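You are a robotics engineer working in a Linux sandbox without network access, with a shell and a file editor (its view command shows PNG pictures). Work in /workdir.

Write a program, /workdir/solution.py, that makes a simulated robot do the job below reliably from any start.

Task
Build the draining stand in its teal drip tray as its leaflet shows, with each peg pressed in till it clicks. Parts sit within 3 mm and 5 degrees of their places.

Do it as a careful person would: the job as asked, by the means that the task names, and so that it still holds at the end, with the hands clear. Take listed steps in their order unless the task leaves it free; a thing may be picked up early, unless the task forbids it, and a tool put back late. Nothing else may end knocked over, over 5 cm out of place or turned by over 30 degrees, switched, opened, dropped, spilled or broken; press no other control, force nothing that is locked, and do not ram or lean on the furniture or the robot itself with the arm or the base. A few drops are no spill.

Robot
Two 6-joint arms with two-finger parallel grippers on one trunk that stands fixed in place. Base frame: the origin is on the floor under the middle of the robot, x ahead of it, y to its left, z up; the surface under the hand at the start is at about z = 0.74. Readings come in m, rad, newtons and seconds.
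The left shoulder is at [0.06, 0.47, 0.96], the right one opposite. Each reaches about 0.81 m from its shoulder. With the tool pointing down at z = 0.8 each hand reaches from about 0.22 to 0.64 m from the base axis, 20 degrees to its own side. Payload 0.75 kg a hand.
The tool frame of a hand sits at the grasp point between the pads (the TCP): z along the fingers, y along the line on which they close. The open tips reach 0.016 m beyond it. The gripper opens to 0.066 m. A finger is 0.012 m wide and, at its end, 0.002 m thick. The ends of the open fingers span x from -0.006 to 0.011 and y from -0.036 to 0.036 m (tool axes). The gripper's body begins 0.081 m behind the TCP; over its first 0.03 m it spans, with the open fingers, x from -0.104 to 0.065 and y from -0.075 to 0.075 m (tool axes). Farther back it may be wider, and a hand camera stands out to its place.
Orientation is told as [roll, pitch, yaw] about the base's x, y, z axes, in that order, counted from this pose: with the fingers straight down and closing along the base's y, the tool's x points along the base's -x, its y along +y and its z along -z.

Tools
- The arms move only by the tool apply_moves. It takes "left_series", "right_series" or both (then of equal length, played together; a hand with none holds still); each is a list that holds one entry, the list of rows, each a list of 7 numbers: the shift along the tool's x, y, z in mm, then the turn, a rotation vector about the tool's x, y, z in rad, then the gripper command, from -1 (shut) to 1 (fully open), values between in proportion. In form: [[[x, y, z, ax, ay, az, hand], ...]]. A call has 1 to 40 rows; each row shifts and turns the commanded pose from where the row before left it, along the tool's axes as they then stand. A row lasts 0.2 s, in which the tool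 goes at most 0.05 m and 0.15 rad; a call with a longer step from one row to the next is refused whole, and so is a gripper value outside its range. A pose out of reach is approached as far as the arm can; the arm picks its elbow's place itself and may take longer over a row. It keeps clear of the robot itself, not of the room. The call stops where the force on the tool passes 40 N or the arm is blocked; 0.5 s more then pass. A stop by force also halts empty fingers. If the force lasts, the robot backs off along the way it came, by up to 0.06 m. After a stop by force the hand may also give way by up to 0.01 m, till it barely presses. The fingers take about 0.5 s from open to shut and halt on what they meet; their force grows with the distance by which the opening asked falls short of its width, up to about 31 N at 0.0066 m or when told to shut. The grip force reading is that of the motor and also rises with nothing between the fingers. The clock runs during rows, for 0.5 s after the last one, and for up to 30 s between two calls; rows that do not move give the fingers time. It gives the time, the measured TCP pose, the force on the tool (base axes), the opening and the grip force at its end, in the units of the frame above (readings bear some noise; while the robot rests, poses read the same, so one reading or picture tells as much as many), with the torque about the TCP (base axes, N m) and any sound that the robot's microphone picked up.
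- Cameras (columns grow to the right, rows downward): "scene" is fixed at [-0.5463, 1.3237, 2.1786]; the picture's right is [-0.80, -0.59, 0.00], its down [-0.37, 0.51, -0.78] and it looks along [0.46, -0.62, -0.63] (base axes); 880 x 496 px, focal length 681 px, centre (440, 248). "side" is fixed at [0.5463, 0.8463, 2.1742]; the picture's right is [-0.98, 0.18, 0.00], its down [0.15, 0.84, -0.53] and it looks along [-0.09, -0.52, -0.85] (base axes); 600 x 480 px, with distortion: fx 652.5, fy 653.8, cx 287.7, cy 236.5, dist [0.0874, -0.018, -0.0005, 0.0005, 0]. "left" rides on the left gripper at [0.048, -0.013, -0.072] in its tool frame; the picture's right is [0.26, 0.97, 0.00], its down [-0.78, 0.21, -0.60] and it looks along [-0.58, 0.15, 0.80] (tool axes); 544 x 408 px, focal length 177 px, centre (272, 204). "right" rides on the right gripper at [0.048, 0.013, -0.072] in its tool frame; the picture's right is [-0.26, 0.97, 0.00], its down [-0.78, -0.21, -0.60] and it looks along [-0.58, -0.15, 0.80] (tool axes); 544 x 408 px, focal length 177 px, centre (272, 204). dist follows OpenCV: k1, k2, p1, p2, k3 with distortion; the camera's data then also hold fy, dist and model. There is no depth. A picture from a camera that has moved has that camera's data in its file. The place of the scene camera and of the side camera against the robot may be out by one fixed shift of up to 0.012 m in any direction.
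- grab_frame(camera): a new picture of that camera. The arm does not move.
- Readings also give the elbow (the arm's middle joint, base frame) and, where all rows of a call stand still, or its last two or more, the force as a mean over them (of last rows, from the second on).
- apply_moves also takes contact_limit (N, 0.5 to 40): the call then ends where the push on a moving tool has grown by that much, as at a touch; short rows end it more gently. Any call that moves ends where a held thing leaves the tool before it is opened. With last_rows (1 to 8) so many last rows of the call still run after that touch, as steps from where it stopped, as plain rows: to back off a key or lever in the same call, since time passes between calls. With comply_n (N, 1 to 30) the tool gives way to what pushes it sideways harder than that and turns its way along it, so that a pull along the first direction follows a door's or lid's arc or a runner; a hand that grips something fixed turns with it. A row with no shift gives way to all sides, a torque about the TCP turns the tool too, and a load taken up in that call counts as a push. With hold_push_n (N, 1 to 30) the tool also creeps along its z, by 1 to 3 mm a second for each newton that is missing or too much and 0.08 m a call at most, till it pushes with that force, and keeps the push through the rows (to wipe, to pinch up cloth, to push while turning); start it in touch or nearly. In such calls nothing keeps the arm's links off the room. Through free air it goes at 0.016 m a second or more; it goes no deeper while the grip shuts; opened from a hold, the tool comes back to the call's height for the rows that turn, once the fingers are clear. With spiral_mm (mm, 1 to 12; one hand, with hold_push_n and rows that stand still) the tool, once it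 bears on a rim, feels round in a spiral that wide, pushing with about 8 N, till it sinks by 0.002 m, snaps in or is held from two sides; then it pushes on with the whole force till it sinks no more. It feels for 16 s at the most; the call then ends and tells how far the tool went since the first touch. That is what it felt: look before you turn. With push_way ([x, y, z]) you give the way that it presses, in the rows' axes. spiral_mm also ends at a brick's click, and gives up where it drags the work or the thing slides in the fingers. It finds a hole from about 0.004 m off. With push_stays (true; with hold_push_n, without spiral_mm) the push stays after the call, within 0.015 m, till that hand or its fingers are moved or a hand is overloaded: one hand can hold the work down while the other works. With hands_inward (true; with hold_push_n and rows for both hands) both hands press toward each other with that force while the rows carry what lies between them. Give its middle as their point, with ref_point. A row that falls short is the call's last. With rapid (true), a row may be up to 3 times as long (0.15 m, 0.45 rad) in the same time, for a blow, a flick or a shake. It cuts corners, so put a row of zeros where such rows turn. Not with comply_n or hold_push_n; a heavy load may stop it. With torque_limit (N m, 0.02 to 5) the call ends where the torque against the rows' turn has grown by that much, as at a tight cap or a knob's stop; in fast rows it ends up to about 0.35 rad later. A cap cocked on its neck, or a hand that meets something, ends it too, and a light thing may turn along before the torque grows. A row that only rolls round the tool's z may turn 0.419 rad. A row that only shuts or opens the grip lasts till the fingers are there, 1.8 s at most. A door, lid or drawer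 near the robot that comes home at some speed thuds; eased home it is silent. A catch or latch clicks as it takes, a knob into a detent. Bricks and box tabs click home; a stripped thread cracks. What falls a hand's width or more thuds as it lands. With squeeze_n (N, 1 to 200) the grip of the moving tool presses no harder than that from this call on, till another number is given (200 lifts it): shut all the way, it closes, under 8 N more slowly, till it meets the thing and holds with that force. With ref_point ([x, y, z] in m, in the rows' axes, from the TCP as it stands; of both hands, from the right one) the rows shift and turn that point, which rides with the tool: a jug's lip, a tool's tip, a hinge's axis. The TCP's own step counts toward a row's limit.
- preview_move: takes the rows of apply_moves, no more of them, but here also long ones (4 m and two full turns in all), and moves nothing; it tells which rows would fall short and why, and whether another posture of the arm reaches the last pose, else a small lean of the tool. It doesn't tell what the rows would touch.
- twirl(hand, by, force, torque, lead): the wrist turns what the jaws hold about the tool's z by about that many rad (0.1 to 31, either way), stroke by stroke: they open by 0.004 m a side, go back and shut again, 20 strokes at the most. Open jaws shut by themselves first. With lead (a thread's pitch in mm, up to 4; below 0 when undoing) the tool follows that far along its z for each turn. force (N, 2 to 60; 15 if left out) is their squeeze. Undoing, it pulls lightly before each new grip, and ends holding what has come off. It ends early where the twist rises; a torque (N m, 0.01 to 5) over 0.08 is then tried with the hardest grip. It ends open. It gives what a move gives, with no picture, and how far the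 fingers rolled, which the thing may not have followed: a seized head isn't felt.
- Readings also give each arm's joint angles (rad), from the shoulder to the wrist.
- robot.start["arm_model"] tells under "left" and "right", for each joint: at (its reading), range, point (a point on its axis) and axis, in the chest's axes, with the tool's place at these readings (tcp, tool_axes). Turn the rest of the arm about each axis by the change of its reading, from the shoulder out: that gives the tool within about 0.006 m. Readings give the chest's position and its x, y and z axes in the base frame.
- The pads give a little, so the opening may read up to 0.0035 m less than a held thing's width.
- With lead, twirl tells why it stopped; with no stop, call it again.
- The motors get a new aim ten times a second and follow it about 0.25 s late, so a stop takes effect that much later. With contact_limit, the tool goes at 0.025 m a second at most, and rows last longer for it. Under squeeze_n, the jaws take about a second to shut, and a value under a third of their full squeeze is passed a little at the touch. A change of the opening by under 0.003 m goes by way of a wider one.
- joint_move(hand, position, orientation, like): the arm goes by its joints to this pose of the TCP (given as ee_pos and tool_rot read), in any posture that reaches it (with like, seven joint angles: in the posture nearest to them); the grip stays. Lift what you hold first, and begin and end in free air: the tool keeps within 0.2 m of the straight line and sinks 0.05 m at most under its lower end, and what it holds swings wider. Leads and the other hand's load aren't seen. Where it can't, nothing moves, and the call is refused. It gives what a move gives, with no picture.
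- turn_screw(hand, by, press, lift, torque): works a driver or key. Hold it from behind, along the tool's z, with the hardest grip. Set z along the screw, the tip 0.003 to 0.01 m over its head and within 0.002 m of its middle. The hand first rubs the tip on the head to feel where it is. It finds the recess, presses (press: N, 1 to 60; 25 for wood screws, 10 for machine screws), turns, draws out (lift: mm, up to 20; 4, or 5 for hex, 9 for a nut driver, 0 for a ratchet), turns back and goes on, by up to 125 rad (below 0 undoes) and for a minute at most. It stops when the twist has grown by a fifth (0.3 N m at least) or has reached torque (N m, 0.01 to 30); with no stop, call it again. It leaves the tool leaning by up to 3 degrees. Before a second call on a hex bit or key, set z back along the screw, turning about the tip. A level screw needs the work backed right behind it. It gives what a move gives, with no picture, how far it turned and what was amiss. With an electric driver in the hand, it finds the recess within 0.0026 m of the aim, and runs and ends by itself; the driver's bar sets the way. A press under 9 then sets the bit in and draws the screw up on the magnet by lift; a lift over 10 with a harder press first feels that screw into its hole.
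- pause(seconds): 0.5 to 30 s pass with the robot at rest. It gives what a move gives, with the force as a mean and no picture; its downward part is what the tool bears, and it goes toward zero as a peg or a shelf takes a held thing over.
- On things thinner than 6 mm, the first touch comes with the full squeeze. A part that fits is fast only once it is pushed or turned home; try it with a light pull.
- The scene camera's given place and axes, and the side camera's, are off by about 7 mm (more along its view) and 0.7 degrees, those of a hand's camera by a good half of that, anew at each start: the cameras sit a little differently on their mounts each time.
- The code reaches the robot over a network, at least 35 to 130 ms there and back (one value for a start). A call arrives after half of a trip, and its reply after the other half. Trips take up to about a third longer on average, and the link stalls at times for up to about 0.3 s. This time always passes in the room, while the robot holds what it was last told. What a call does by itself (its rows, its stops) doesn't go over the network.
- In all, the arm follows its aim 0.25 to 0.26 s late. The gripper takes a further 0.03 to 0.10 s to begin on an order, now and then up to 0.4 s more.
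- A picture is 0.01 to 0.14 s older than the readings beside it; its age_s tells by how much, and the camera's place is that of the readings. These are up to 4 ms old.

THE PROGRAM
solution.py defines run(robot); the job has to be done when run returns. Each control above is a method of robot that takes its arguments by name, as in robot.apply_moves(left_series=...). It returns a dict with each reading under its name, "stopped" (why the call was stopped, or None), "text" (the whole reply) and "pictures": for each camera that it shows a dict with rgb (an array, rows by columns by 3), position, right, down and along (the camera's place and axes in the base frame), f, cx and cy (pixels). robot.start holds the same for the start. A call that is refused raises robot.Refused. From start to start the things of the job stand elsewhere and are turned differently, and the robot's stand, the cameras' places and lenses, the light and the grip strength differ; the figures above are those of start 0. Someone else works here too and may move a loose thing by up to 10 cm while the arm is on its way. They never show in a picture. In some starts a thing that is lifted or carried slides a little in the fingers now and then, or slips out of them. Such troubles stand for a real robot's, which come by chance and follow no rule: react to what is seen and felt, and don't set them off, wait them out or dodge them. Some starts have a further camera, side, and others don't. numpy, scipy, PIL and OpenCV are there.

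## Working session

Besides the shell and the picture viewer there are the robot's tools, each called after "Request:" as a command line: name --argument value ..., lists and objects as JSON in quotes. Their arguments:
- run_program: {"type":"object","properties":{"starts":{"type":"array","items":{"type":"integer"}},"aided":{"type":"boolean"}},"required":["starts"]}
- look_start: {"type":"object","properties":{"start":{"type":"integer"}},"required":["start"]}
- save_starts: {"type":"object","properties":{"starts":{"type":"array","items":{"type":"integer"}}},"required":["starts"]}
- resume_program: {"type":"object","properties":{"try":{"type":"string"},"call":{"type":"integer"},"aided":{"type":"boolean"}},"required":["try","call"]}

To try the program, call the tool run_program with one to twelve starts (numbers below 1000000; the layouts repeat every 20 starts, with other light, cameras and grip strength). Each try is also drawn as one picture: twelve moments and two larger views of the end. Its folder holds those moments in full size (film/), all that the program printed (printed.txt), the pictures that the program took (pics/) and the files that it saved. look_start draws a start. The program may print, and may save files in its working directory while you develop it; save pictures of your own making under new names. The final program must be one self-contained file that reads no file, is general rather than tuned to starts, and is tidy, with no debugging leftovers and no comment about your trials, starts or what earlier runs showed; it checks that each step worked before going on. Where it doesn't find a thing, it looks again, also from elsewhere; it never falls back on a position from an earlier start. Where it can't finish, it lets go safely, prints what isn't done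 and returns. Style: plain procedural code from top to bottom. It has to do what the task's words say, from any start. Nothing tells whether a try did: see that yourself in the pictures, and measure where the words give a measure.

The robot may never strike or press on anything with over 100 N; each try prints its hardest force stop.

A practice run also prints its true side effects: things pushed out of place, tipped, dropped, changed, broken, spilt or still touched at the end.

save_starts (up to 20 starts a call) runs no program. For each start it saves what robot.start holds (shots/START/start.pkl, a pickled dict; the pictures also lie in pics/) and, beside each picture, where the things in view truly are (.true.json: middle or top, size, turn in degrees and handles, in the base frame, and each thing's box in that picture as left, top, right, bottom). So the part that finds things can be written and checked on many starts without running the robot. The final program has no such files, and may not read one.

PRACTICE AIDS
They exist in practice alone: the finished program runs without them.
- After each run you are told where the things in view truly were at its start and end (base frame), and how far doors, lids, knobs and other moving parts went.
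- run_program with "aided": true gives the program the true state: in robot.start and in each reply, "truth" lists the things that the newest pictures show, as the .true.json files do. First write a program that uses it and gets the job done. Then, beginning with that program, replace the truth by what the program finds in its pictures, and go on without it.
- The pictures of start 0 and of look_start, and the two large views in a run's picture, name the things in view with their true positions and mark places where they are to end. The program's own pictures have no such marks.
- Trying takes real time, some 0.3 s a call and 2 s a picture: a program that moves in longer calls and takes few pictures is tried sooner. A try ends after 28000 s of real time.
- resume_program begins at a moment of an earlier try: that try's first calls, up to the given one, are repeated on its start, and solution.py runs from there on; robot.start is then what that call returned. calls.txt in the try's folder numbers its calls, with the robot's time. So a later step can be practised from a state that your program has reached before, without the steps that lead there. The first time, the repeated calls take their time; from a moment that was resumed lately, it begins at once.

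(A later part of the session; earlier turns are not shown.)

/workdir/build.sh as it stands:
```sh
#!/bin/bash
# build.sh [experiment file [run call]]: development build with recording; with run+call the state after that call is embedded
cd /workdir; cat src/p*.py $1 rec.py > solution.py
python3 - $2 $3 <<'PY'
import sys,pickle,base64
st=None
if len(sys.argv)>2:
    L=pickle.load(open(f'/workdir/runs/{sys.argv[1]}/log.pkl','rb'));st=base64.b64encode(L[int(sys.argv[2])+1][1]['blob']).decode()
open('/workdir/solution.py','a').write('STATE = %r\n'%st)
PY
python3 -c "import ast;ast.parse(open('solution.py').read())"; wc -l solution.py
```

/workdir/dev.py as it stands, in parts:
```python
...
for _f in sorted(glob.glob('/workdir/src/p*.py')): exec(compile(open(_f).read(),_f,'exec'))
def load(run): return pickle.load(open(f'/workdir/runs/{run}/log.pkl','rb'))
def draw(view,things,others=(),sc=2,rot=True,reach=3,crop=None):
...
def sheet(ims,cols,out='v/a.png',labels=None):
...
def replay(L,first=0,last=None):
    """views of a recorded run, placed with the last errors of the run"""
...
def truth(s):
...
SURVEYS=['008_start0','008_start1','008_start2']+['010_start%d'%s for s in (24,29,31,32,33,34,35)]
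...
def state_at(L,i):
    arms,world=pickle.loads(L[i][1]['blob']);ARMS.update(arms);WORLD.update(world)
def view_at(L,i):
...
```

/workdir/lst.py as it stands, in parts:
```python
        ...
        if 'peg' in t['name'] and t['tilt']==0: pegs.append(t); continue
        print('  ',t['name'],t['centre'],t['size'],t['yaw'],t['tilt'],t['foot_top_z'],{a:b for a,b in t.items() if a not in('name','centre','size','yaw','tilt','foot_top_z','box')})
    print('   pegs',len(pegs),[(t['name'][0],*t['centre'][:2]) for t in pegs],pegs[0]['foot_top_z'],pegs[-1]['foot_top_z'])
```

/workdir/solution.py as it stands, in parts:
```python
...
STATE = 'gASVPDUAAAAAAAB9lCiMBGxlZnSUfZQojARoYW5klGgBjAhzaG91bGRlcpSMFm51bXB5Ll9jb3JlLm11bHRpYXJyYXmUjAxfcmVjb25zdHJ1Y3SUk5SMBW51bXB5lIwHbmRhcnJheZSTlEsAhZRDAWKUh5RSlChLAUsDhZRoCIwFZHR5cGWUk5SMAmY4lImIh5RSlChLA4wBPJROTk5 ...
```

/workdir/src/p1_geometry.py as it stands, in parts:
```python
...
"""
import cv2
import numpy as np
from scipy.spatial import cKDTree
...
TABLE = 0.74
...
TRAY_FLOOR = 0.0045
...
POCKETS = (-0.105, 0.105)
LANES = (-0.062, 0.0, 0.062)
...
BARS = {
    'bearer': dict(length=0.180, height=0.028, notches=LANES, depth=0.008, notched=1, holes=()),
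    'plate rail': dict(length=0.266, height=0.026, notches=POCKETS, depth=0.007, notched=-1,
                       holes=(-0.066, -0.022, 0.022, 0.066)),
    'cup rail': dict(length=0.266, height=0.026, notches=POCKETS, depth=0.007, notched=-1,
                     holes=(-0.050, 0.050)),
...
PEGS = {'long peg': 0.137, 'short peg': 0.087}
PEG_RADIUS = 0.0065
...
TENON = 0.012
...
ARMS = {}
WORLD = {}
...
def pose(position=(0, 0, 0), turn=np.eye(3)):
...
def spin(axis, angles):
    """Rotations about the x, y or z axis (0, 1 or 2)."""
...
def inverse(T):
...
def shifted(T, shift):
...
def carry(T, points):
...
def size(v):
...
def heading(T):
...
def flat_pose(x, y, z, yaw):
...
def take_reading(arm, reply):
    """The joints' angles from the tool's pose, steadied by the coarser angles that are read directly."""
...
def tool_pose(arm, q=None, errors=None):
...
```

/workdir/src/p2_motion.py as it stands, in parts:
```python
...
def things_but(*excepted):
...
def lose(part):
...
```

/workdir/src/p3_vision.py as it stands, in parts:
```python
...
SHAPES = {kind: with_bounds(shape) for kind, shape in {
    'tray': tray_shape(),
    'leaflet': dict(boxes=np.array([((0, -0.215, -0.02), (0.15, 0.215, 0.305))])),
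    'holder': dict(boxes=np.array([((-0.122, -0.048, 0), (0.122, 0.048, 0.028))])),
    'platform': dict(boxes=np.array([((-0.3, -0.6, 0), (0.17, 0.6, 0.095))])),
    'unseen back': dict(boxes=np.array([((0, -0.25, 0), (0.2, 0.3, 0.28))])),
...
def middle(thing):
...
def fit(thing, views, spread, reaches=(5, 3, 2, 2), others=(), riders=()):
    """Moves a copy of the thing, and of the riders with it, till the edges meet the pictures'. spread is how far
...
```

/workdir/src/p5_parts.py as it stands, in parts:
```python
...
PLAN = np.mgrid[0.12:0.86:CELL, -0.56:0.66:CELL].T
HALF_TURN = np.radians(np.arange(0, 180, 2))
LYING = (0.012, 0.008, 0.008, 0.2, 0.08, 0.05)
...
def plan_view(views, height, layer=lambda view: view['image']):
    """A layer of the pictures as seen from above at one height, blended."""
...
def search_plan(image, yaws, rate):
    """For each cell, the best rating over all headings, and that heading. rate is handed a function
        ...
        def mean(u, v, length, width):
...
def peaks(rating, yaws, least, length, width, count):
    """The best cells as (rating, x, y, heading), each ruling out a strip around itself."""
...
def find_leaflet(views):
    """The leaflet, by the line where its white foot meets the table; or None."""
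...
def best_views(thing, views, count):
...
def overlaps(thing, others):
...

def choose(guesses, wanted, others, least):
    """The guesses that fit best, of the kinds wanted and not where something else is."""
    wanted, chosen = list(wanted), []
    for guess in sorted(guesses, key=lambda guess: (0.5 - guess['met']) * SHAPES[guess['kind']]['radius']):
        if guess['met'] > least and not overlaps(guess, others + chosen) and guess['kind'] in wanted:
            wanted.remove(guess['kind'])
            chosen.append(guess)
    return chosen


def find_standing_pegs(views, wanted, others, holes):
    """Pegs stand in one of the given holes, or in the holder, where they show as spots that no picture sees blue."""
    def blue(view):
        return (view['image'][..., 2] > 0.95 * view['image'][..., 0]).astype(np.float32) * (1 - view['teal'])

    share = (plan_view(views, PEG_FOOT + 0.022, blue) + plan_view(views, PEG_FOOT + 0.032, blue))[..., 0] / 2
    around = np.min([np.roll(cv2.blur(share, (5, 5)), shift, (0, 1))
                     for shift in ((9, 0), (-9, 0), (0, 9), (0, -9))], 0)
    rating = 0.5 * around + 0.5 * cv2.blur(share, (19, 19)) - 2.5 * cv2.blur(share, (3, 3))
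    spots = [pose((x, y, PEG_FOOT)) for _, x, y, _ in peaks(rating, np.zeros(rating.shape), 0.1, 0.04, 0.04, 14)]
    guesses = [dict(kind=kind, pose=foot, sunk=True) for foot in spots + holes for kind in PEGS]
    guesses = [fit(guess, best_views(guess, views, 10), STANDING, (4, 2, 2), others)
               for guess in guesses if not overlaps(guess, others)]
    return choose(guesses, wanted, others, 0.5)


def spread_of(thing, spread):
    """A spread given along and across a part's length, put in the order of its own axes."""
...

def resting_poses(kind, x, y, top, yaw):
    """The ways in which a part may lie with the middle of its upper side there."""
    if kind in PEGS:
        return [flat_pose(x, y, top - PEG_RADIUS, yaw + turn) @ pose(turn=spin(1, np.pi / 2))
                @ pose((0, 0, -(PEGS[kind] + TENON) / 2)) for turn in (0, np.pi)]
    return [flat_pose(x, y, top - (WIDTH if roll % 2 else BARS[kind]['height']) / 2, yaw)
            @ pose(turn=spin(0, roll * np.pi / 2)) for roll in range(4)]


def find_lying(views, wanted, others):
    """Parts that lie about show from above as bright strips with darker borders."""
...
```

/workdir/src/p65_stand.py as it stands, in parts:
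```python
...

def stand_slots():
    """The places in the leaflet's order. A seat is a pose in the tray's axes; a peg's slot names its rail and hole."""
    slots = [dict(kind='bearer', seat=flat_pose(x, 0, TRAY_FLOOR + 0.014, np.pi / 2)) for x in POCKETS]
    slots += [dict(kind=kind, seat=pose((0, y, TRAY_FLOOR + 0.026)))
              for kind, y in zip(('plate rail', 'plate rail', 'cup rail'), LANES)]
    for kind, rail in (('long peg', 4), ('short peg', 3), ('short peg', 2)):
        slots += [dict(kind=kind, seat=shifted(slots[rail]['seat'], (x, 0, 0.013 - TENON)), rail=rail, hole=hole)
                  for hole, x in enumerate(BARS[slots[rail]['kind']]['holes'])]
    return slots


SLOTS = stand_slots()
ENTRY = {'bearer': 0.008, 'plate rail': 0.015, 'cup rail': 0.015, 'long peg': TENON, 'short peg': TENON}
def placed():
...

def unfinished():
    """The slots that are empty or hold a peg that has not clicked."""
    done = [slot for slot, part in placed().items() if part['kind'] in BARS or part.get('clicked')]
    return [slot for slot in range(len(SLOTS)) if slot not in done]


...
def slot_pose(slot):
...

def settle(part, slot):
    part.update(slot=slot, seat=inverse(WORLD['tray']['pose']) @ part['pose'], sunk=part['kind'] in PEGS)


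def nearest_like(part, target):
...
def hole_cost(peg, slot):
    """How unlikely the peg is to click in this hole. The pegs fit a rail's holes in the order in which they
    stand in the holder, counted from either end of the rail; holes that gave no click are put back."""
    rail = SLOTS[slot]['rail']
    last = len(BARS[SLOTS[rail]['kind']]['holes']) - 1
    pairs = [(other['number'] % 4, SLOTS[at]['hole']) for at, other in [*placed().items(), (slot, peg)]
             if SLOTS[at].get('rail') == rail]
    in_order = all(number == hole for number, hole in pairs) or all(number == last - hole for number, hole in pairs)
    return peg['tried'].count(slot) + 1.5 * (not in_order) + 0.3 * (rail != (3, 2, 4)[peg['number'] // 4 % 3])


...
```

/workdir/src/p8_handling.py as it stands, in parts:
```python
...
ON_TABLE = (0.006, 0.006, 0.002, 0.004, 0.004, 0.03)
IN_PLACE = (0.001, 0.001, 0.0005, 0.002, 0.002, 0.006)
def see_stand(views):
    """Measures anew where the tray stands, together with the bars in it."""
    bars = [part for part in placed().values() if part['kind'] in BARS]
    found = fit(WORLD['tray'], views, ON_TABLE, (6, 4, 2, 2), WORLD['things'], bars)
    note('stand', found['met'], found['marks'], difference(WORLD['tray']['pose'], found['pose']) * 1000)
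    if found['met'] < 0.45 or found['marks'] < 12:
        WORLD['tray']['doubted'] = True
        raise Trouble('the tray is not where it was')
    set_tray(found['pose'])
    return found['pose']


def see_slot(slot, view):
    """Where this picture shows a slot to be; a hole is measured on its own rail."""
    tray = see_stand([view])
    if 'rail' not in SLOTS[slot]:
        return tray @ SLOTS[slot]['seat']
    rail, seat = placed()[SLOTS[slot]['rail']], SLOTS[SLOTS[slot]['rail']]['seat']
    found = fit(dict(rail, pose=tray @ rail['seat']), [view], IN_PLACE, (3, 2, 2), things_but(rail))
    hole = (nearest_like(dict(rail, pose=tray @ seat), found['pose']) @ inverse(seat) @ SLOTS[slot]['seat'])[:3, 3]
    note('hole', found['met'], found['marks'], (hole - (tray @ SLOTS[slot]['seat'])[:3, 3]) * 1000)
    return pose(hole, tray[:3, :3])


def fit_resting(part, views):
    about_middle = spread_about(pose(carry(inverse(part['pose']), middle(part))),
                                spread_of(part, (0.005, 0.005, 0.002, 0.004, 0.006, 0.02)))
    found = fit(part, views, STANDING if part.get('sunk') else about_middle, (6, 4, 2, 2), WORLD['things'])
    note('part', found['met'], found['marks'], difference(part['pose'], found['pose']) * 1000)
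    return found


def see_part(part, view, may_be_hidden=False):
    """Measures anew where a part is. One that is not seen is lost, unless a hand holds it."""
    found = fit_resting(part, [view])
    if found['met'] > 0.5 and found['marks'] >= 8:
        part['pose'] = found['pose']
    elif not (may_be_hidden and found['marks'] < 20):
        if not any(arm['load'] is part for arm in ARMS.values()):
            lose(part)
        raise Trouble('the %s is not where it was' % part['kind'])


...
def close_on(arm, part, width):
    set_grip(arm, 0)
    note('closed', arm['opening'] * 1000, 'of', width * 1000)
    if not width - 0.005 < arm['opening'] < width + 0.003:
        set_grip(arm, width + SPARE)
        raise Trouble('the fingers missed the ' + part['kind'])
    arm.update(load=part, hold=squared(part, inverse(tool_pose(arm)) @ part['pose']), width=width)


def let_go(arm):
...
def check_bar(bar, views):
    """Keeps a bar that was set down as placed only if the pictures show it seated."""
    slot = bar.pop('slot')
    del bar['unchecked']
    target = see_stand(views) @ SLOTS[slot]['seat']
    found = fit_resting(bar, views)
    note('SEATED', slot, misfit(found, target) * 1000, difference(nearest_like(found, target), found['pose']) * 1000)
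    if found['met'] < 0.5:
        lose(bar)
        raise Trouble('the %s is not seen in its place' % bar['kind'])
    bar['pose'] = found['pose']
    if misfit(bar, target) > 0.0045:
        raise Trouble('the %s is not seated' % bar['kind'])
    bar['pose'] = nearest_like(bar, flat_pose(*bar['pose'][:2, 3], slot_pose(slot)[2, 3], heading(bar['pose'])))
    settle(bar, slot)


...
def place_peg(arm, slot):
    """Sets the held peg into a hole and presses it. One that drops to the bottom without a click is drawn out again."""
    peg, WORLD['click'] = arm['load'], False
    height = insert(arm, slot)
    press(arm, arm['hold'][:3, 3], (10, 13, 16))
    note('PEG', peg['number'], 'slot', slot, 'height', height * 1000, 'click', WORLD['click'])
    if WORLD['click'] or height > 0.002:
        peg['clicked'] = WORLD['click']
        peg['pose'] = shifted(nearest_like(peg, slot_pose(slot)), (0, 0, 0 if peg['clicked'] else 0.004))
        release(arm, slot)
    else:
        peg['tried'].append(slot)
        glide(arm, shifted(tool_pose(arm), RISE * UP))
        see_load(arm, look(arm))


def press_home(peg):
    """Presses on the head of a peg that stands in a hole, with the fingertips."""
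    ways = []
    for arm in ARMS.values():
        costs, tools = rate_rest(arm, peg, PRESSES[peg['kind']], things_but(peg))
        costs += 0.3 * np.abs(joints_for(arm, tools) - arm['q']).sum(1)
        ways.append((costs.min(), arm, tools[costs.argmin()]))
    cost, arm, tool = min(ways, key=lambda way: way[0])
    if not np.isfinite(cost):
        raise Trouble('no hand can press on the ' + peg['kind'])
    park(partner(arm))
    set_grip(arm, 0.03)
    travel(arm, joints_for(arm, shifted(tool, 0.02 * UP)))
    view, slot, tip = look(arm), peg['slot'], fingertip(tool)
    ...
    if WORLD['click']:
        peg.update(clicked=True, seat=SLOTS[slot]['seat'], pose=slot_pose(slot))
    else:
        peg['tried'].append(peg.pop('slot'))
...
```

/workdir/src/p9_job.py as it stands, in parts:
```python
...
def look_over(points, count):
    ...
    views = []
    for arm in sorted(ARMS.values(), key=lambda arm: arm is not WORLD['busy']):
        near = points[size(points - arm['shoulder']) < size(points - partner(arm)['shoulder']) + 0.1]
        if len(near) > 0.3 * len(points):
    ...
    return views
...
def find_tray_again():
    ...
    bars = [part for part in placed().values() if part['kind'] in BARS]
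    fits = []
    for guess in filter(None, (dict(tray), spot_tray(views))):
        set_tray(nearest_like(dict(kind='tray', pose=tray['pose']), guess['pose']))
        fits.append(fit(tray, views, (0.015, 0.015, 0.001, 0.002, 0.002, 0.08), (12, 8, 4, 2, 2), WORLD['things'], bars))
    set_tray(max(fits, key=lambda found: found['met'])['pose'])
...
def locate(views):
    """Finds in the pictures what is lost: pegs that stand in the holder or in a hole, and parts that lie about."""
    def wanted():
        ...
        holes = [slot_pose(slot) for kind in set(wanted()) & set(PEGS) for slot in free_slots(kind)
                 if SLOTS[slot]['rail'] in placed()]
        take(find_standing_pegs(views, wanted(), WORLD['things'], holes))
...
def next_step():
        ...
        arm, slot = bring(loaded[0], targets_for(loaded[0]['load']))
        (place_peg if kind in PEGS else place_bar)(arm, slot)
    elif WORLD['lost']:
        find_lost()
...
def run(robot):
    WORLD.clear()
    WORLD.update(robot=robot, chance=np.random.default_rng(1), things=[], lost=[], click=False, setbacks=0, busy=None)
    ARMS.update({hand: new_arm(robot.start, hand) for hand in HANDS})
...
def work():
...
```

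```bash
cd /workdir && python3 - <<'EOF'
p='src/p65_stand.py';s=open(p).read()
a=s.index('def stand_slots');b=s.index('SLOTS = ')
s=s[:a]+'''def stand_slots():
    """The places in the leaflet's order, each with its pose in the tray's axes and the slots that it rests on."""
    slots = [dict(kind='bearer', seat=flat_pose(x, 0, TRAY_FLOOR + 0.014, np.pi / 2), on=()) for x in POCKETS]
    slots += [dict(kind=kind, seat=pose((0, y, TRAY_FLOOR + 0.026)), on=(0, 1))
              for kind, y in zip(('plate rail', 'plate rail', 'cup rail'), LANES)]
    for kind, rail in (('long peg', 4), ('short peg', 3), ('short peg', 2)):
        slots += [dict(kind=kind, seat=shifted(slots[rail]['seat'], (x, 0, 0.013 - TENON)), on=(rail,), hole=hole)
                  for hole, x in enumerate(BARS[slots[rail]['kind']]['holes'])]
    return slots


'''+s[b:]
s=s.replace('''def settle(part, slot):
    part.update(''','''def settle(part, slot):
    if part['kind'] in PEGS:
        part['pose'] = shifted(slot_pose(slot), (0, 0, 0 if part.get('clicked') else 0.003))
    part.update(''')
s=s.replace("rail = SLOTS[slot]['rail']\n","rail, = SLOTS[slot]['on']\n").replace("if SLOTS[at].get('rail') == rail]","if SLOTS[at]['on'] == (rail,)]")
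s=s.replace('''def unfinished():''','''def seated_bars():
    return [part for part in placed().values() if part['kind'] in BARS and not part.get('unchecked')]


def unfinished():''')
s=s.replace('''    """The slots that are empty or hold a peg that has not clicked."""
    done = [slot for slot, part in placed().items() if part['kind'] in BARS or part.get('clicked')]
''','''    """The slots that are empty, or hold a bar not yet seen seated or a peg that has not clicked."""
    done = [part['slot'] for part in seated_bars() + [part for part in placed().values() if part.get('clicked')]]
''')
open(p,'w').write(s)

p='src/p8_handling.py';s=open(p).read()
s=s.replace('''    bars = [part for part in placed().values() if part['kind'] in BARS]
    found = fit(WORLD['tray'], views, ON_TABLE, (6, 4, 2, 2), WORLD['things'], bars)
''','''    found = fit(WORLD['tray'], views, ON_TABLE, (6, 4, 2, 2), WORLD['things'], seated_bars())
''')
a=s.index('def see_slot');b=s.index('def fit_resting')
s=s[:a]+'''def see_slot(slot, view):
    """Where this picture shows a slot to be, going by the tray and by the bars that the slot rests on."""
    tray = see_stand([view])
    target, shifts = tray @ SLOTS[slot]['seat'], []
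    for below in SLOTS[slot]['on']:
        bar = placed()[below]
        found = fit(dict(bar, pose=tray @ bar['seat']), [view], IN_PLACE, (3, 2, 2), things_but(bar))
        contact = carry(target, (POCKETS[below] if bar['kind'] == 'bearer' else 0, 0, 0))
        shifts.append(carry(found['pose'] @ inverse(nearest_like(bar, tray @ SLOTS[below]['seat'])), contact) - contact)
    if shifts:
        note('supports', *np.array(shifts) * 1000)
        skew = (shifts[-1] - shifts[0]) @ target[:3, 1] / (POCKETS[1] - POCKETS[0])
        target = shifted(target @ pose(turn=spin(2, skew)), np.mean(shifts, 0))
    return target


'''+s[b:]
s=s.replace('''    found = fit_resting(part, [view])
    if found['met'] > 0.5 and found['marks'] >= 8:
        part['pose'] = found['pose']
    elif not (may_be_hidden and found['marks'] < 20):
        if not any(arm['load'] is part for arm in ARMS.values()):
            lose(part)
''','''    found, holders = fit_resting(part, [view]), [arm for arm in ARMS.values() if arm['load'] is part]
    if found['met'] > 0.5 and found['marks'] >= 8:
        part['pose'] = found['pose']
        for arm in holders:
            arm['hold'] = inverse(tool_pose(arm)) @ part['pose']
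    elif not (may_be_hidden and found['marks'] < 20):
        if not holders:
            lose(part)
''')
s=s.replace("(0.005, 0.005, 0.002, 0.004, 0.006, 0.02)","(0.005, 0.005, 0.002, 0.008, 0.012, 0.02)")
s=s.replace('''part['pose']), width=width)
''','''part['pose']), width=width)
    WORLD['click'] = False
''')
s=s.replace('''    slot = bar.pop('slot')
    del bar['unchecked']
    target = see_stand(views) @ SLOTS[slot]['seat']
''','''    target = see_stand(views) @ SLOTS[bar['slot']]['seat']
    slot, bar['unchecked'] = bar.pop('slot'), False
''')
s=s.replace("    peg, WORLD['click'] = arm['load'], False\n","    peg = arm['load']\n")
s=s.replace('''        peg['pose'] = shifted(nearest_like(peg, slot_pose(slot)), (0, 0, 0 if peg['clicked'] else 0.004))
''','')
s=s.replace('''        peg.update(clicked=True, seat=SLOTS[slot]['seat'], pose=slot_pose(slot))
''','''        peg['clicked'] = True
        settle(peg, slot)
''')
open(p,'w').write(s)

p='src/p9_job.py';s=open(p).read()
s=s.replace("    for arm in sorted(ARMS.values(), key=lambda arm: arm is not WORLD['busy']):\n","    for arm in ARMS.values():\n").replace(", busy=None","")
s=s.replace('''    bars = [part for part in placed().values() if part['kind'] in BARS]
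    fits = []''','''    fits = []''').replace("WORLD['things'], bars))","WORLD['things'], seated_bars()))")
s=s.replace("nearest_like(dict(kind='tray', pose=tray['pose']), guess['pose'])","nearest_like(tray, guess['pose'])")
s=s.replace("if SLOTS[slot]['rail'] in placed()]","if SLOTS[slot]['on'][0] in placed()]")
s=s.replace("        (place_peg if kind in PEGS else place_bar)(arm, slot)\n","        (place_peg if SLOTS[slot]['kind'] in PEGS else place_bar)(arm, slot)\n")
open(p,'w').write(s)
EOF
cat > rec.py <<'EOF'


# ---- development only
import pickle, time, traceback, base64, sys, zlib
np.set_printoptions(linewidth=220, suppress=True, precision=1)
LOG, NOTES = [], []
def note(*a):
    NOTES.append(' '.join(['[%d]' % (len(LOG) - 1)] + [str(np.round(x, 2) if isinstance(x, (float, np.floating)) else x) for x in a]))
_print = print
def print(*a):
    note('PRINT', *a); _print('[%d]' % (len(LOG) - 1), *[str(x)[:160] if 'Traceback' not in str(x) else str(x)[-500:] for x in a], flush=True)
def blob():
    return zlib.compress(pickle.dumps((ARMS, {k: v for k, v in WORLD.items() if k not in ('robot', 'views')})), 1)
def slim(o):
    return dict(o, pictures={k: dict(p, rgb=None) for k, p in o.get('pictures', {}).items()})
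class Rec:
    def __init__(s, robot):
        s.r = robot; LOG.append(('start', {}, robot.start)); s.start = robot.start; s.Refused = robot.Refused
    def __getattr__(s, n):
        f = getattr(s.r, n)
        def g(**k):
            b = blob()
            o = f(**k)
            LOG.append((n, dict(k, blob=b), slim(o)))
            if n == 'apply_moves':
                x = [l for l in o['text'].split('\n') if not l.startswith(('left_', 'right_', 'chest', 'time_s')) and 'joints allow' not in l and 'truth' not in l[:8]]
                if x: (note if x == ['heard: snap'] else print)('REPLY', x)
            return o
        return g
def restore(robot):
    arms, world = pickle.loads(zlib.decompress(base64.b64decode(STATE)))
    ARMS.update(arms); WORLD.update(world, robot=robot)
    for a in ARMS.values(): take_reading(a, robot.start)
_run = run
def run(robot):
    t0, w0 = time.process_time(), time.time()
    try: _run(Rec(robot))
    except Exception: print(traceback.format_exc())
    finally:
        LOG.append(('end', dict(blob=blob()), {}))
        pickle.dump(LOG, open('log.pkl', 'wb'))
        open('notes.txt', 'w').write('\n'.join(NOTES) + '\n')
        print('cpu %.0f wall %.0f calls %d pictures %d' % (time.process_time() - t0, time.time() - w0, len(LOG), sum(l[0] == 'grab_frame' for l in LOG)))
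EOF
cat > resume.py <<'EOF'


def run(robot):
    restore(robot)
    work()
EOF
python3 - <<'EOF'
p='/workdir/dev.py';s=open(p).read()
s=s.replace("def load(run): return pickle.load(open(f'/workdir/runs/{run}/log.pkl','rb'))",'''import zlib
class Lazy(dict):
    def __getitem__(s,k): return cv2.imread(dict.__getitem__(s,'file'))[...,::-1].copy() if k=='rgb' else dict.__getitem__(s,k)
def load(run):
    L=pickle.load(open(f'/workdir/runs/{run}/log.pkl','rb'))
    fs=sorted((f for f in glob.glob(f'/workdir/runs/{run}/pics/*.png') if not f.split('/')[-1].startswith('000')),key=lambda f:int(f.split('/')[-1].split('_')[0]))
    G=[l for l in L if l[0]=='grab_frame']
    if G and G[0][2]['pictures'][G[0][1]['camera']]['rgb'] is None:
        for l,f in zip(G,fs[len(fs)-len(G):]): c=l[1]['camera'];l[2]['pictures'][c]=Lazy(l[2]['pictures'][c],file=f)
    return L''')
s=s.replace("arms,world=pickle.loads(L[i][1]['blob']);","b=L[i][1]['blob'];arms,world=pickle.loads(zlib.decompress(b) if b[0]==0x78 else b);")
open(p,'w').write(s)
EOF
cat > t11.py <<'EOF'
from dev import *
import dev
dev.note=lambda *a:0
for run in sys.argv[1:] or SURVEYS:
    V=replay(load(run));T=truth(int(run.split('start')[1]));t0=time.time()
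    tray=V[-1]['state']['things'][0]
    lf=find_leaflet(V);t1=time.time()
    WORLD.update(tray=tray,things=[tray,lf],lost=[dict(kind=s['kind'],tried=[]) for s in SLOTS])
    locate(V)
    print(run,'leaflet',lf['pose'][:2,3],np.round([np.degrees(heading(lf['pose'])),lf['met']],2),np.round([t1-t0,time.time()-t1],1),'lost',[p['kind'] for p in WORLD['lost']])
    out=[]
    for p in WORLD['things'][2:]:
        t=min(T,key=lambda t:size(middle(p)-t['centre']));e=(middle(p)-t['centre'])*1000
        ok=p['kind'] in t['name'] and size(e)<10
        met=fit(p,best_views(p,V,6),np.full(6,1e-6),(2,),things_but(p))['met']
        out.append('%s%.2f%s%s'%(p['kind'][0],met,'' if p['kind'] in PEGS else '(%.0f/%d)'%(np.degrees(np.arccos(p['pose'][2,2])),t['tilt']),'' if ok else '!!'))
    print('   ',*out)
EOF
python3 t11.py
```

```text
008_start0 leaflet [ 0.66 -0.04] [0.   0.95] [ 3.1 40.7] lost []
    l0.95 l0.84 s0.99 s0.98 s0.97 s0.95 s0.97 s0.91 s0.98 s0.95 p0.91(0/0) c0.89(0/0) p0.84(2/0) b0.87(1/0) b0.85(0/0)
008_start1 leaflet [0.61 0.  ] [-1.    0.82] [ 3.6 41.7] lost []
    l0.92 l0.93 s0.93 s0.95 s0.94 s0.92 s0.93 s0.91 s0.94 s0.90 p0.95(0/0) c0.94(0/0) p0.87(89/90) b0.89(1/0) b0.87(0/0)
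008_start2 leaflet [0.65 0.07] [-1.   0.9] [ 4.1 46.3] lost []
    l0.89 l0.90 s0.95 s0.95 s0.88 s0.93 s0.91 s0.89 s0.88 s0.90 p0.96(1/0) p0.92(9/9) c0.90(0/0) b0.94(1/0) b0.86(1/0)
010_start24 leaflet [ 0.64 -0.14] [-2.    0.96] [ 3.3 44.1] lost []
    l0.90 l0.90 s0.97 s0.97 s0.96 s0.96 s0.96 s0.92 s0.93 s0.89 p0.93(1/0) c0.90(1/0) p0.81(2/2) b0.92(1/0) b0.80(0/0)
010_start29 leaflet [ 0.66 -0.06] [3.   0.93] [ 3.9 43. ] lost []
    l0.94 l0.97 s0.97 s0.96 s1.00 s0.92 s0.97 s0.94 s0.91 s0.92 c0.88(1/0) p0.86(1/0) p0.86(0/0) b0.83(1/0) b0.80(90/90)
010_start31 leaflet [0.61 0.  ] [-3.    0.95] [ 3.6 46.8] lost []
    l0.91 l0.94 s0.96 s0.95 s0.91 s0.96 s0.94 s0.86 s0.77 s0.65 c0.96(0/0) p0.87(1/0) p0.84(1/0) b0.92(1/0) b0.86(0/0)
010_start32 leaflet [0.71 0.03] [3.   0.81] [ 3.7 43.5] lost []
    l0.93 l0.92 s0.95 s0.95 s0.96 s0.95 s0.92 s0.94 s0.91 s0.80 c0.97(0/0) p0.95(0/0) p0.96(1/0) b0.94(0/0) b0.92(1/0)
010_start33 leaflet [0.7  0.02] [1.   0.95] [ 3.4 34.4] lost []
    l0.96 l0.91 s0.96 s0.96 s0.96 s0.93 s0.98 s0.95 s0.98 s0.90 p0.94(0/0) c0.93(0/0) p0.91(10/10) b0.97(1/0) b0.95(1/0)
010_start34 leaflet [ 0.67 -0.11] [-4.    0.96] [ 2.8 42.4] lost []
    l0.93!! l0.86!! s0.92!! s0.94!! s0.92!! s0.82!! s0.93!! s0.81!! s0.78!! s0.80!! c0.90(0/0) p0.81(1/0) p0.80(4/3) b0.90(0/0) b0.77(8/8)
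010_start35 leaflet [0.62 0.04] [0.   0.97] [ 3.5 44.6] lost ['plate rail']
    l0.95 l0.89 s0.94 s0.97 s0.98 s0.96 s0.95 s0.96 s0.92 s0.96 c0.92(0/0) p0.88(0/0) b0.80(0/0) b0.75(3/3)
```

```bash
cd /workdir && python3 - <<'EOF'
from dev import *
w=pickle.load(open('v/w_010_start34.pkl','rb'))
T=truth(34)
for p in w['pegs']:
    t=min(T,key=lambda t:size(middle(p)-t['centre']));print(p['kind'],middle(p)*1000,t['name'],t['centre'])
print([ (t['name'],t['centre']) for t in T if 'peg' not in t['name']]); print(w['tray']['pose'][:3,3],[middle(b) for b in w['bars']])
EOF
ls runs/010_start34; ls shots
```

```text
long peg [ 560.74 -360.78  816.59] long peg [0.55, -0.364, 0.818]
long peg [ 561.21 -314.38  816.84] long peg [0.55, -0.318, 0.818]
short peg [ 464.75 -313.06  792.27] short peg [0.454, -0.317, 0.793]
short peg [ 513.04 -313.78  792.11] short peg [0.502, -0.317, 0.793]
short peg [ 512.71 -360.47  791.96] short peg [0.502, -0.363, 0.793]
short peg [ 464.46 -360.12  791.81] short peg [0.454, -0.363, 0.793]
short peg [ 416.66 -311.87  792.52] short peg [0.406, -0.316, 0.793]
short peg [ 416.4  -358.92  792.28] short peg [0.406, -0.362, 0.793]
short peg [ 368.64 -312.01  792.14] short peg [0.358, -0.315, 0.793]
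short peg [ 368.22 -358.58  791.94] short peg [0.358, -0.361, 0.793]
[('drip tray', [0.445, -0.094, 0.747]), ('cross bearer', [0.462, 0.199, 0.762]), ('cross bearer', [0.383, 0.1, 0.759]), ('plate rail', [0.461, 0.426, 0.758]), ('plate rail', [0.458, 0.249, 0.761]), ('cup rail', [0.455, 0.299, 0.761])]
[ 0.45 -0.09  0.74] [array([0.46, 0.3 , 0.76]), array([0.47, 0.25, 0.76]), array([0.47, 0.43, 0.76]), array([0.47, 0.2 , 0.76]), array([0.39, 0.1 , 0.76])]
calls.txt
film
film.png
log.pkl
pics
printed.txt
solution.py
0
1
10
11
12
13
14
15
16
17
18
19
2
3
4
5
6
7
8
9
```

```bash
cd /workdir && cat > t34.py <<'EOF'
from dev import *
import dev
V=replay(load('010_start35'));T=truth(35)
print([(t['name'],t['centre'],t['yaw'],t['tilt'],t['foot_top_z']) for t in T if 'rail' in t['name']])
ims=[np.clip(plan_view(V,TABLE+h)*200,0,255).astype(np.uint8)[300:,40:320,::-1] for h in (0.02,0.028,0.036,0.045)]
sheet([cv2.resize(i,None,fx=1.4,fy=1.4) for i in ims],4)
op=dev.peaks
def pk(*a):
    r=op(*a);print([np.round(x,3) for x in r[:14]]);return r
dev.peaks=pk
of=dev.fit
def ft(*a,**k):
    r=of(*a,**k)
    if r['met']>0.45: print(r['kind'],middle(r).round(3),r['pose'][2,:3].round(2),round(r['met'],2),r['marks'])
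    return r
dev.fit=ft
find_lying(V,['plate rail']*2+['cup rail'],[])
EOF
python3 t34.py
```

```text
[('plate rail', [0.427, 0.412, 0.758], 32.0, 4, [0.74, 0.776]), ('plate rail', [0.457, 0.242, 0.761], -1.0, 0, [0.748, 0.774]), ('cup rail', [0.458, 0.292, 0.761], -1.0, 0, [0.748, 0.774])]
[array([0.99, 0.45, 0.25, 0.  ]), array([0.99, 0.45, 0.3 , 0.  ]), array([0.88, 0.39, 0.19, 3.07]), array([0.83, 0.36, 0.38, 0.56]), array([0.75, 0.47, 0.11, 0.  ]), array([0.66, 0.56, 0.59, 0.  ]), array([0.66, 0.31, 0.23, 0.28]), array([0.65, 0.29, 0.02, 1.36]), array([0.65, 0.62, 0.24, 0.  ]), array([0.64, 0.3 , 0.27, 2.86]), array([0.63, 0.18, 0.15, 1.57]), array([0.63, 0.3 , 0.32, 2.9 ]), array([ 0.62,  0.4 , -0.22,  3.07]), array([ 0.62,  0.59, -0.01,  1.57])]
plate rail [0.46 0.25 0.76] [0.   0.01 1.  ] 0.87 889
plate rail [0.46 0.25 0.76] [ 0.01  0.97 -0.24] 0.56 574
plate rail [0.46 0.25 0.76] [-0. -0. -1.] 0.64 796
plate rail [0.46 0.25 0.76] [ 0.01 -0.97  0.23] 0.56 635
cup rail [0.46 0.25 0.76] [0.   0.01 1.  ] 0.78 776
cup rail [0.46 0.25 0.77] [ 0.    1.   -0.03] 0.52 662
cup rail [0.46 0.25 0.76] [-0. -0. -1.] 0.64 796
cup rail [0.46 0.25 0.76] [ 0.01 -0.97  0.23] 0.62 562
plate rail [0.46 0.3  0.76] [ 0.   -0.01  1.  ] 0.75 987
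plate rail [0.46 0.3  0.76] [0.   0.98 0.2 ] 0.66 765
plate rail [0.46 0.3  0.76] [-0.    0.01 -1.  ] 0.77 819
plate rail [0.46 0.3  0.76] [ 0.   -0.99  0.17] 0.48 864
cup rail [0.46 0.3  0.76] [ 0.   -0.01  1.  ] 0.92 882
cup rail [0.46 0.3  0.76] [0.   0.98 0.2 ] 0.67 725
cup rail [0.46 0.3  0.76] [-0.    0.01 -1.  ] 0.77 819
cup rail [0.46 0.3  0.76] [ 0.   -0.98  0.19] 0.55 844
plate rail [0.39 0.19 0.76] [ 0.01  0.16 -0.99] 0.49 613
cup rail [0.39 0.19 0.76] [-0.01 -0.1   1.  ] 0.45 696
cup rail [0.39 0.19 0.76] [ 0.01  0.16 -0.99] 0.49 613
plate rail [0.36 0.38 0.76] [-0.04 -0.04  1.  ] 0.52 1076
plate rail [0.36 0.38 0.76] [-0.03  0.94 -0.34] 0.46 963
plate rail [0.36 0.38 0.76] [-0.03  0.04 -1.  ] 0.56 921
cup rail [0.36 0.38 0.76] [-0.03 -0.04  1.  ] 0.59 954
cup rail [0.36 0.38 0.76] [-0.04  0.93 -0.35] 0.45 956
cup rail [0.36 0.38 0.76] [-0.03  0.04 -1.  ] 0.56 921
plate rail [0.29 0.02 0.76] [ 0.04  0.02 -1.  ] 0.52 717
cup rail [0.29 0.02 0.76] [ 0.04  0.02 -1.  ] 0.52 717
plate rail [0.18 0.15 0.76] [ 0.   -0.15 -0.99] 0.57 415
cup rail [0.19 0.15 0.76] [0.   0.12 0.99] 0.52 472
cup rail [0.18 0.15 0.76] [ 0.   -0.15 -0.99] 0.57 415
```

View /workdir/v/a.png

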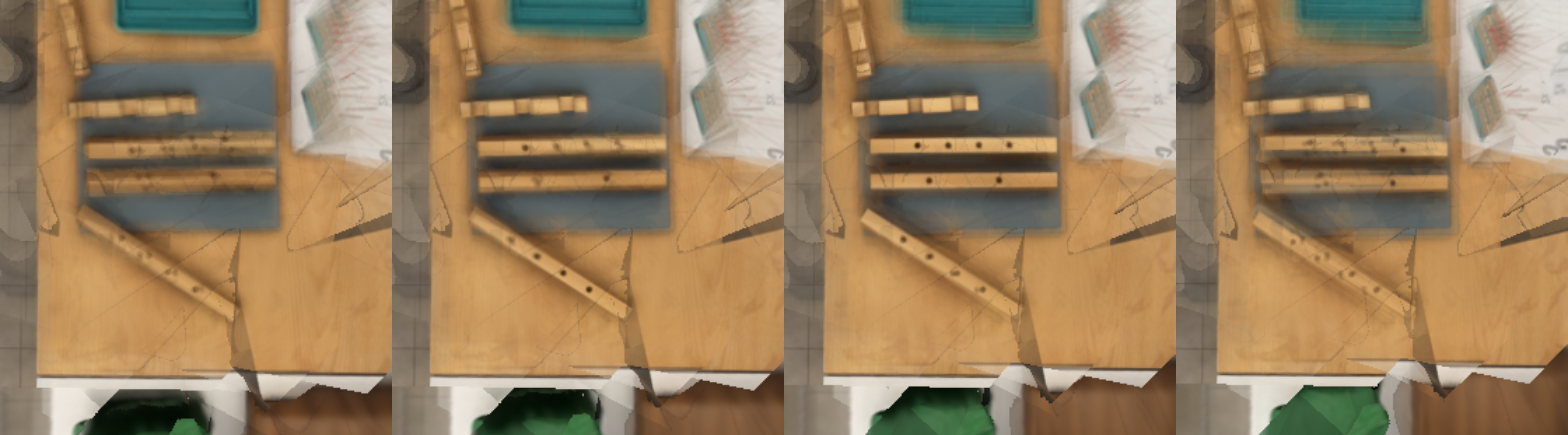

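```bash
cd /workdir && python3 - <<'EOF'
p='src/p5_parts.py';s=open(p).read()
a=s.index('def resting_poses')
s=s[:a]+'''def resting_poses(kind, axis):
    """The ways in which a part may lie along the x of a pose, with its middle at that pose's origin."""
    if kind in PEGS:
        return axis @ pose(turn=spin(1, np.array([-1, 1]) * np.pi / 2)) @ pose((0, 0, -(PEGS[kind] + TENON) / 2))
    return axis @ pose(turn=spin(0, np.arange(4) * np.pi / 2))


def fit_lying(kinds, axis, views, others):
    """Fits of all the ways to lie about an axis; if none is good, also where the best one fits along its length."""
    def fit_all(axis):
        ways = [dict(kind=kind, pose=T) for kind in kinds for T in resting_poses(kind, axis)]
        near = best_views(ways[0], views, 6)
        fits = [fit(way, near, spread_of(way, LYING), (6, 4, 2, 2), others) for way in ways]
        best = int(np.argmax([found['met'] for found in fits]))
        return fits, fits[best], fits[best]['pose'] @ inverse(ways[best]['pose']) @ axis, near

    fits, best, axis, near = fit_all(axis)
    if 0.42 < best['met'] < 0.8:
        slides = SHAPES[best['kind']]['radius'] * np.linspace(-0.9, 0.9, 25)[:, None] * axis[:3, 0]
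        mets = [fit(dict(best, pose=shifted(best['pose'], slide)), near, spread_of(best, LYING), (3,), others)['met']
                for slide in slides]
        fits += fit_all(shifted(axis, slides[np.argmax(mets)]))[0]
    return fits


def bright_strips(images, length, width, border):
    """Strips of bright wood with darker borders in plan views at some heights, as (the height's number, x, y, heading)."""
    def rate(mean):
        halves = [(u, mean(u, 0, length / 2 - 0.004, width)) for u in (-length / 4, length / 4)]
        sides = sum(np.tanh(5 * (inside - mean(u, v, length / 2, 0.004))) for u, inside in halves for v in (-border, border))
        ends = sum(np.tanh(5 * (mean(u - 0.006 * np.sign(u), 0, 0.004, width) - mean(u + 0.006 * np.sign(u), 0, 0.004, width)))
                   for u in (-length / 2, length / 2))
        return (sides + 0.7 * ends) / 5.4

    ratings, yaws = np.swapaxes([search_plan(np.log(image[..., 0] + 0.05), HALF_TURN, rate) for image in images], 0, 1)
    ratings *= np.array([cv2.blur(image[..., 0] - 1.15 * image[..., 2], (3, 3)) > 0.05 for image in images])
    level = ratings.argmax(0)
    strips = peaks(ratings.max(0), np.take_along_axis(yaws, level[None], 0)[0], 0.3, 1.2 * length, 0.03, 40)
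    return [(level.flat[size(PLAN - (x, y)).argmin()], x, y, yaw) for _, x, y, yaw in strips]


def find_lying(views, wanted, others):
    """Parts of the wanted kinds that lie about."""
    lengths = {kind: PEGS[kind] - TENON if kind in PEGS else BARS[kind]['length'] for kind in wanted}
    tops = (0.020, 0.027, 0.035) if len(wanted) > 2 else (0.012, 0.020, 0.027, 0.035, 0.045, 0.055)
    images = [plan_view(views, TABLE + top) for top in tops]
    guesses = []
    for length in sorted(set(lengths.values()), reverse=True):
        kinds, tried = [kind for kind in lengths if lengths[kind] == length], 0
        width, border, half = (0.008, 0.010, PEG_RADIUS) if kinds[0] in PEGS else (0.016, 0.016, 0.012)
        for level, x, y, yaw in bright_strips(images, length, width, border):
            axis = flat_pose(x, y, TABLE + tops[level] - half, yaw)
            sure = [guess for guess in guesses if guess['met'] > 0.8]
            if tried < 8 and not overlaps(dict(kind=kinds[0], pose=resting_poses(kinds[0], axis)[0]), others + sure):
                guesses += fit_lying(kinds, axis, views, others)
                tried += 1
    return choose(guesses, wanted, others, 0.66)
'''
open(p,'w').write(s)
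EOF
python3 t11.py 010_start35 010_start34 008_start1 & ./build.sh; wait
```

```text
1961 solution.py
010_start35 leaflet [0.62 0.04] [0.   0.97] [ 3.2 54.9] lost []
    l0.95 l0.89 s0.94 s0.97 s0.98 s0.96 s0.95 s0.96 s0.92 s0.96 c0.92(0/0) p0.90(3/4) p0.88(0/0) b0.80(0/0) b0.75(3/3)
010_start34 leaflet [ 0.67 -0.11] [-4.    0.96] [ 3.4 46.3] lost []
    l0.93!! l0.86!! s0.92!! s0.94!! s0.92!! s0.82!! s0.93!! s0.81!! s0.78!! s0.80!! c0.90(1/0) p0.81(1/0) p0.81(3/3) b0.90(0/0) b0.76(8/8)
008_start1 leaflet [0.61 0.  ] [-1.    0.82] [ 2.6 49.6] lost []
    l0.92 l0.93 s0.93 s0.95 s0.94 s0.92 s0.93 s0.91 s0.94 s0.90 p0.96(0/0) c0.94(0/0) p0.90(43/90)!! b0.89(1/0) b0.87(0/0)
```

```bash
cd /workdir && cat > t34.py <<'EOF'
from dev import *
import dev
V=replay(load('008_start1'));T=truth(1)
print([(t['name'],t['centre'],t['yaw'],t['tilt'],t['foot_top_z']) for t in T if 'rail' in t['name']])
of=dev.fit
def ft(*a,**k):
    r=of(*a,**k)
    if r['met']>0.66 and len(a[3])>1: print(r['kind'],middle(r).round(3),r['pose'][2,:3].round(2),round(r['met'],2),r['marks'])
    return r
dev.fit=ft
F=find_lying(V,['plate rail']*2+['cup rail'],[])
p=F[-1];print(p['pose'])
sheet([draw(v,[p],[],1.3) for v in best_views(p,V,4)],2)
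EOF
python3 t34.py
```

```text
[('plate rail', [0.463, 0.456, 0.75], 14.0, 90, [0.74, 0.76]), ('plate rail', [0.431, 0.295, 0.761], 4.0, 0, [0.748, 0.774]), ('cup rail', [0.428, 0.345, 0.761], 4.0, 0, [0.748, 0.774])]
plate rail [0.43 0.34 0.76] [ 0.   -0.01  1.  ] 0.69 883
plate rail [0.43 0.34 0.76] [ 0.    0.01 -1.  ] 0.7 741
cup rail [0.43 0.34 0.76] [ 0.   -0.01  1.  ] 0.94 754
cup rail [0.43 0.34 0.76] [ 0.    0.01 -1.  ] 0.7 741
plate rail [0.43 0.29 0.76] [0.   0.01 1.  ] 0.96 800
plate rail [0.43 0.29 0.76] [ 0.   -0.01 -1.  ] 0.75 696
cup rail [0.43 0.29 0.76] [0.   0.01 1.  ] 0.84 697
cup rail [0.43 0.29 0.76] [ 0.   -0.01 -1.  ] 0.75 696
plate rail [0.47 0.45 0.75] [ 0.    1.   -0.01] 0.67 767
plate rail [0.47 0.45 0.75] [ 0.   -1.    0.01] 0.87 770
cup rail [0.47 0.45 0.75] [ 0.    1.   -0.01] 0.72 714
cup rail [0.47 0.45 0.75] [ 0.   -1.    0.01] 0.89 745
plate rail [0.64 0.59 0.78] [-0.01 -0.67  0.74] 0.7 122
plate rail [0.62 0.62 0.76] [-0.01  0.69  0.73] 0.9 41
plate rail [0.6  0.59 0.78] [-0.03  0.67 -0.74] 0.78 100
plate rail [0.64 0.64 0.74] [ 0.02 -0.78 -0.62] 0.71 119
cup rail [0.65 0.59 0.78] [-0.   -0.67  0.74] 0.79 111
cup rail [0.62 0.62 0.76] [-0.01  0.69  0.73] 0.9 41
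cup rail [0.6  0.59 0.78] [-0.03  0.67 -0.74] 0.78 100
cup rail [0.63 0.62 0.76] [ 0.01 -0.56 -0.83] 0.93 43
[[-1.   -0.02  0.    0.62]
 [ 0.02 -0.73  0.69  0.62]
 [-0.01  0.69  0.73  0.76]
 [ 0.    0.    0.    1.  ]]
```

View /workdir/v/a.png

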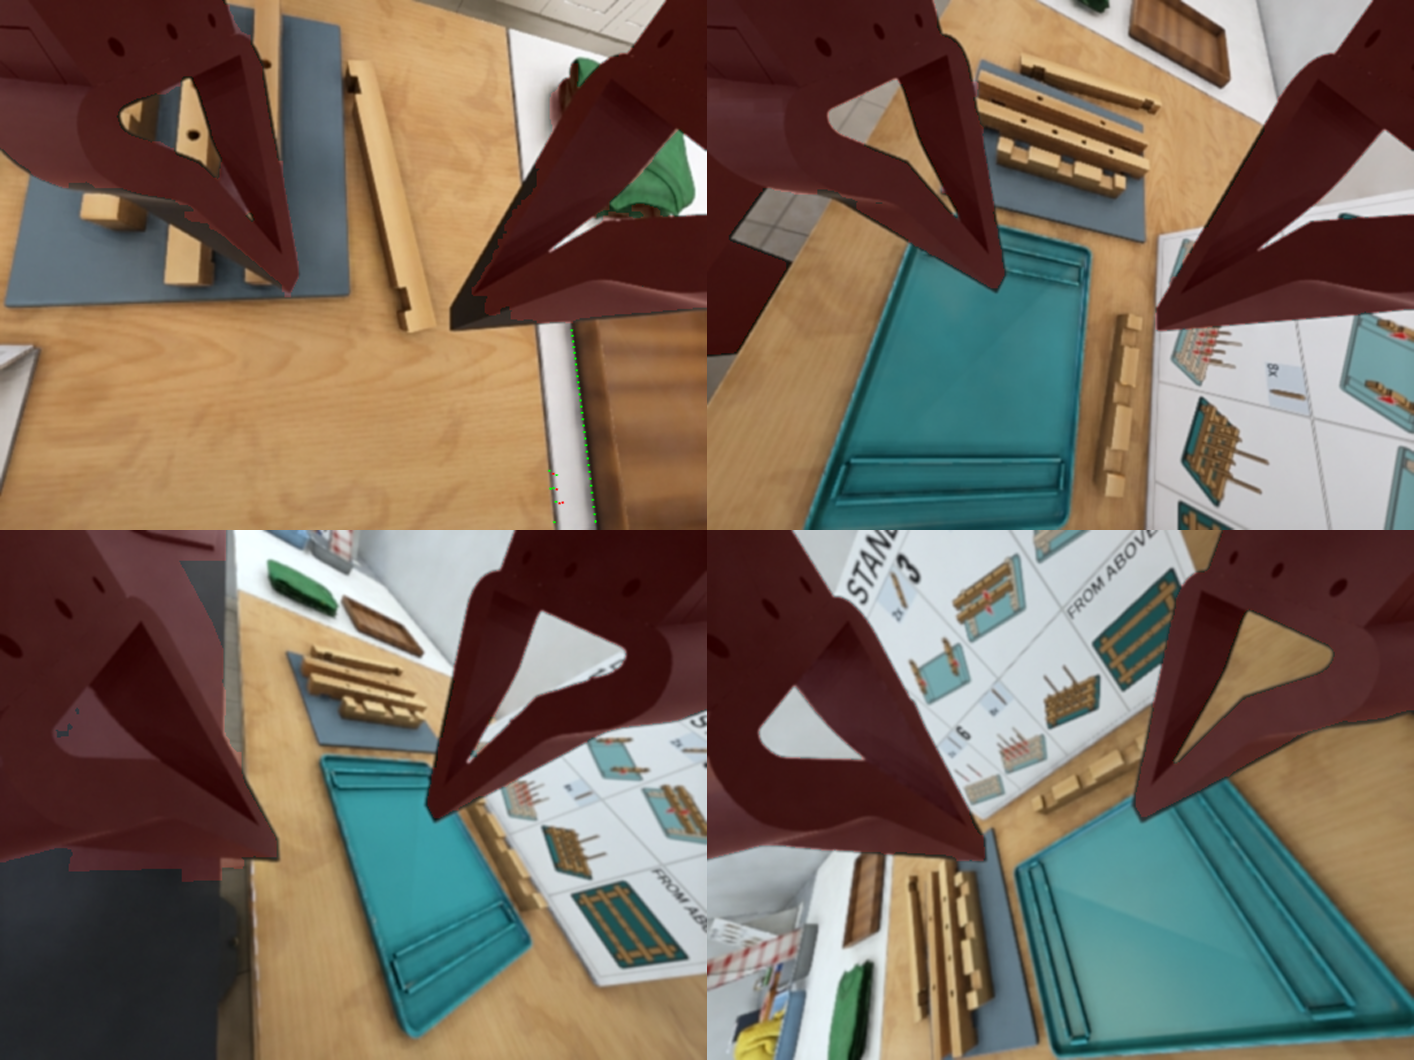

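```bash
cd /workdir && python3 - <<'EOF'
p='src/p5_parts.py';s=open(p).read()
a=s.index('def choose');b=s.index('def find_standing_pegs')
s=s[:a]+'''def merit(found):
    """The share of a fit's edges that are met, less if few of them are in view."""
    return found['met'] * found['marks'] / (found['marks'] + 200 * SHAPES[found['kind']]['radius'])


def choose(guesses, wanted, others, least):
    """The set of guesses that fits best, of the kinds wanted and not where something else is."""
    guesses = [guess for guess in sorted(guesses, key=merit, reverse=True)
               if merit(guess) > least and guess['kind'] in wanted and not overlaps(guess, others)]
    sets = []
    for kinds in permutations(sorted({guess['kind'] for guess in guesses})):
        chosen = []
        for guess in sorted(guesses, key=lambda guess: kinds.index(guess['kind'])):
            if sum(each['kind'] == guess['kind'] for each in chosen) < wanted.count(guess['kind']) and not overlaps(guess, chosen):
                chosen.append(guess)
        sets.append(chosen)
    return max(sets, key=lambda chosen: sum((merit(each) - 0.4) * SHAPES[each['kind']]['radius'] for each in chosen))


'''+s[b:]
s=s.replace("best = int(np.argmax([found['met'] for found in fits]))","best = int(np.argmax([merit(found) for found in fits]))")
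s=s.replace("if 0.42 < best['met'] < 0.8:","if 0.4 < merit(best) < 0.78:")
s=s.replace("mets = [fit(dict(best, pose=shifted(best['pose'], slide)), near, spread_of(best, LYING), (3,), others)['met']\n                for slide in slides]","merits = [merit(fit(dict(best, pose=shifted(best['pose'], slide)), near, spread_of(best, LYING), (3,), others))\n                  for slide in slides]").replace("np.argmax(mets)","np.argmax(merits)")
s=s.replace("if guess['met'] > 0.8]","if merit(guess) > 0.78]").replace("choose(guesses, wanted, others, 0.66)","choose(guesses, wanted, others, 0.64)")
open(p,'w').write(s)
p='src/p1_geometry.py';s=open(p).read()
s=s.replace('import cv2\n','from itertools import permutations\n\nimport cv2\n')
open(p,'w').write(s)
EOF
python3 t11.py 010_start35 008_start1 010_start31 & python3 t11.py 010_start29 010_start34; wait; ./build.sh
```

```text
010_start29 leaflet [ 0.66 -0.06] [3.   0.93] [ 3.2 46.7] lost []
    l0.94 l0.97 s0.97 s0.96 s1.00 s0.92 s0.97 s0.94 s0.91 s0.92 c0.88(1/0) b0.83(1/0) b0.79(90/90) p0.87(1/0) p0.86(0/0)
010_start34 leaflet [ 0.67 -0.11] [-4.    0.96] [ 3.6 65.1] lost []
    l0.93!! l0.86!! s0.92!! s0.94!! s0.92!! s0.82!! s0.93!! s0.81!! s0.78!! s0.80!! b0.90(0/0) b0.76(8/8) c0.90(1/0) p0.81(1/0) p0.81(3/3)
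010_start35 leaflet [0.62 0.04] [0.   0.97] [ 3.8 61.4] lost []
    l0.95 l0.89 s0.94 s0.98 s0.97 s0.96 s0.95 s0.96 s0.92 s0.96 b0.80(0/0) b0.75(3/3) c0.92(0/0) p0.90(3/4) p0.88(0/0)
008_start1 leaflet [0.61 0.  ] [-1.    0.82] [ 4.5 62.7] lost []
    l0.92 l0.93 s0.93 s0.95 s0.94 s0.92 s0.93 s0.91 s0.94 s0.90 b0.89(1/0) b0.87(0/0) c0.94(0/0) p0.96(0/0) p0.88(89/90)
010_start31 leaflet [0.61 0.  ] [-3.    0.95] [ 3.6 50.7] lost []
    l0.91 l0.94 s0.96 s0.95 s0.91 s0.96 s0.94 s0.86 s0.77 s0.65 b0.92(1/0) b0.86(0/0) c0.96(0/0) p0.87(1/0) p0.84(1/0)
1972 solution.py
```

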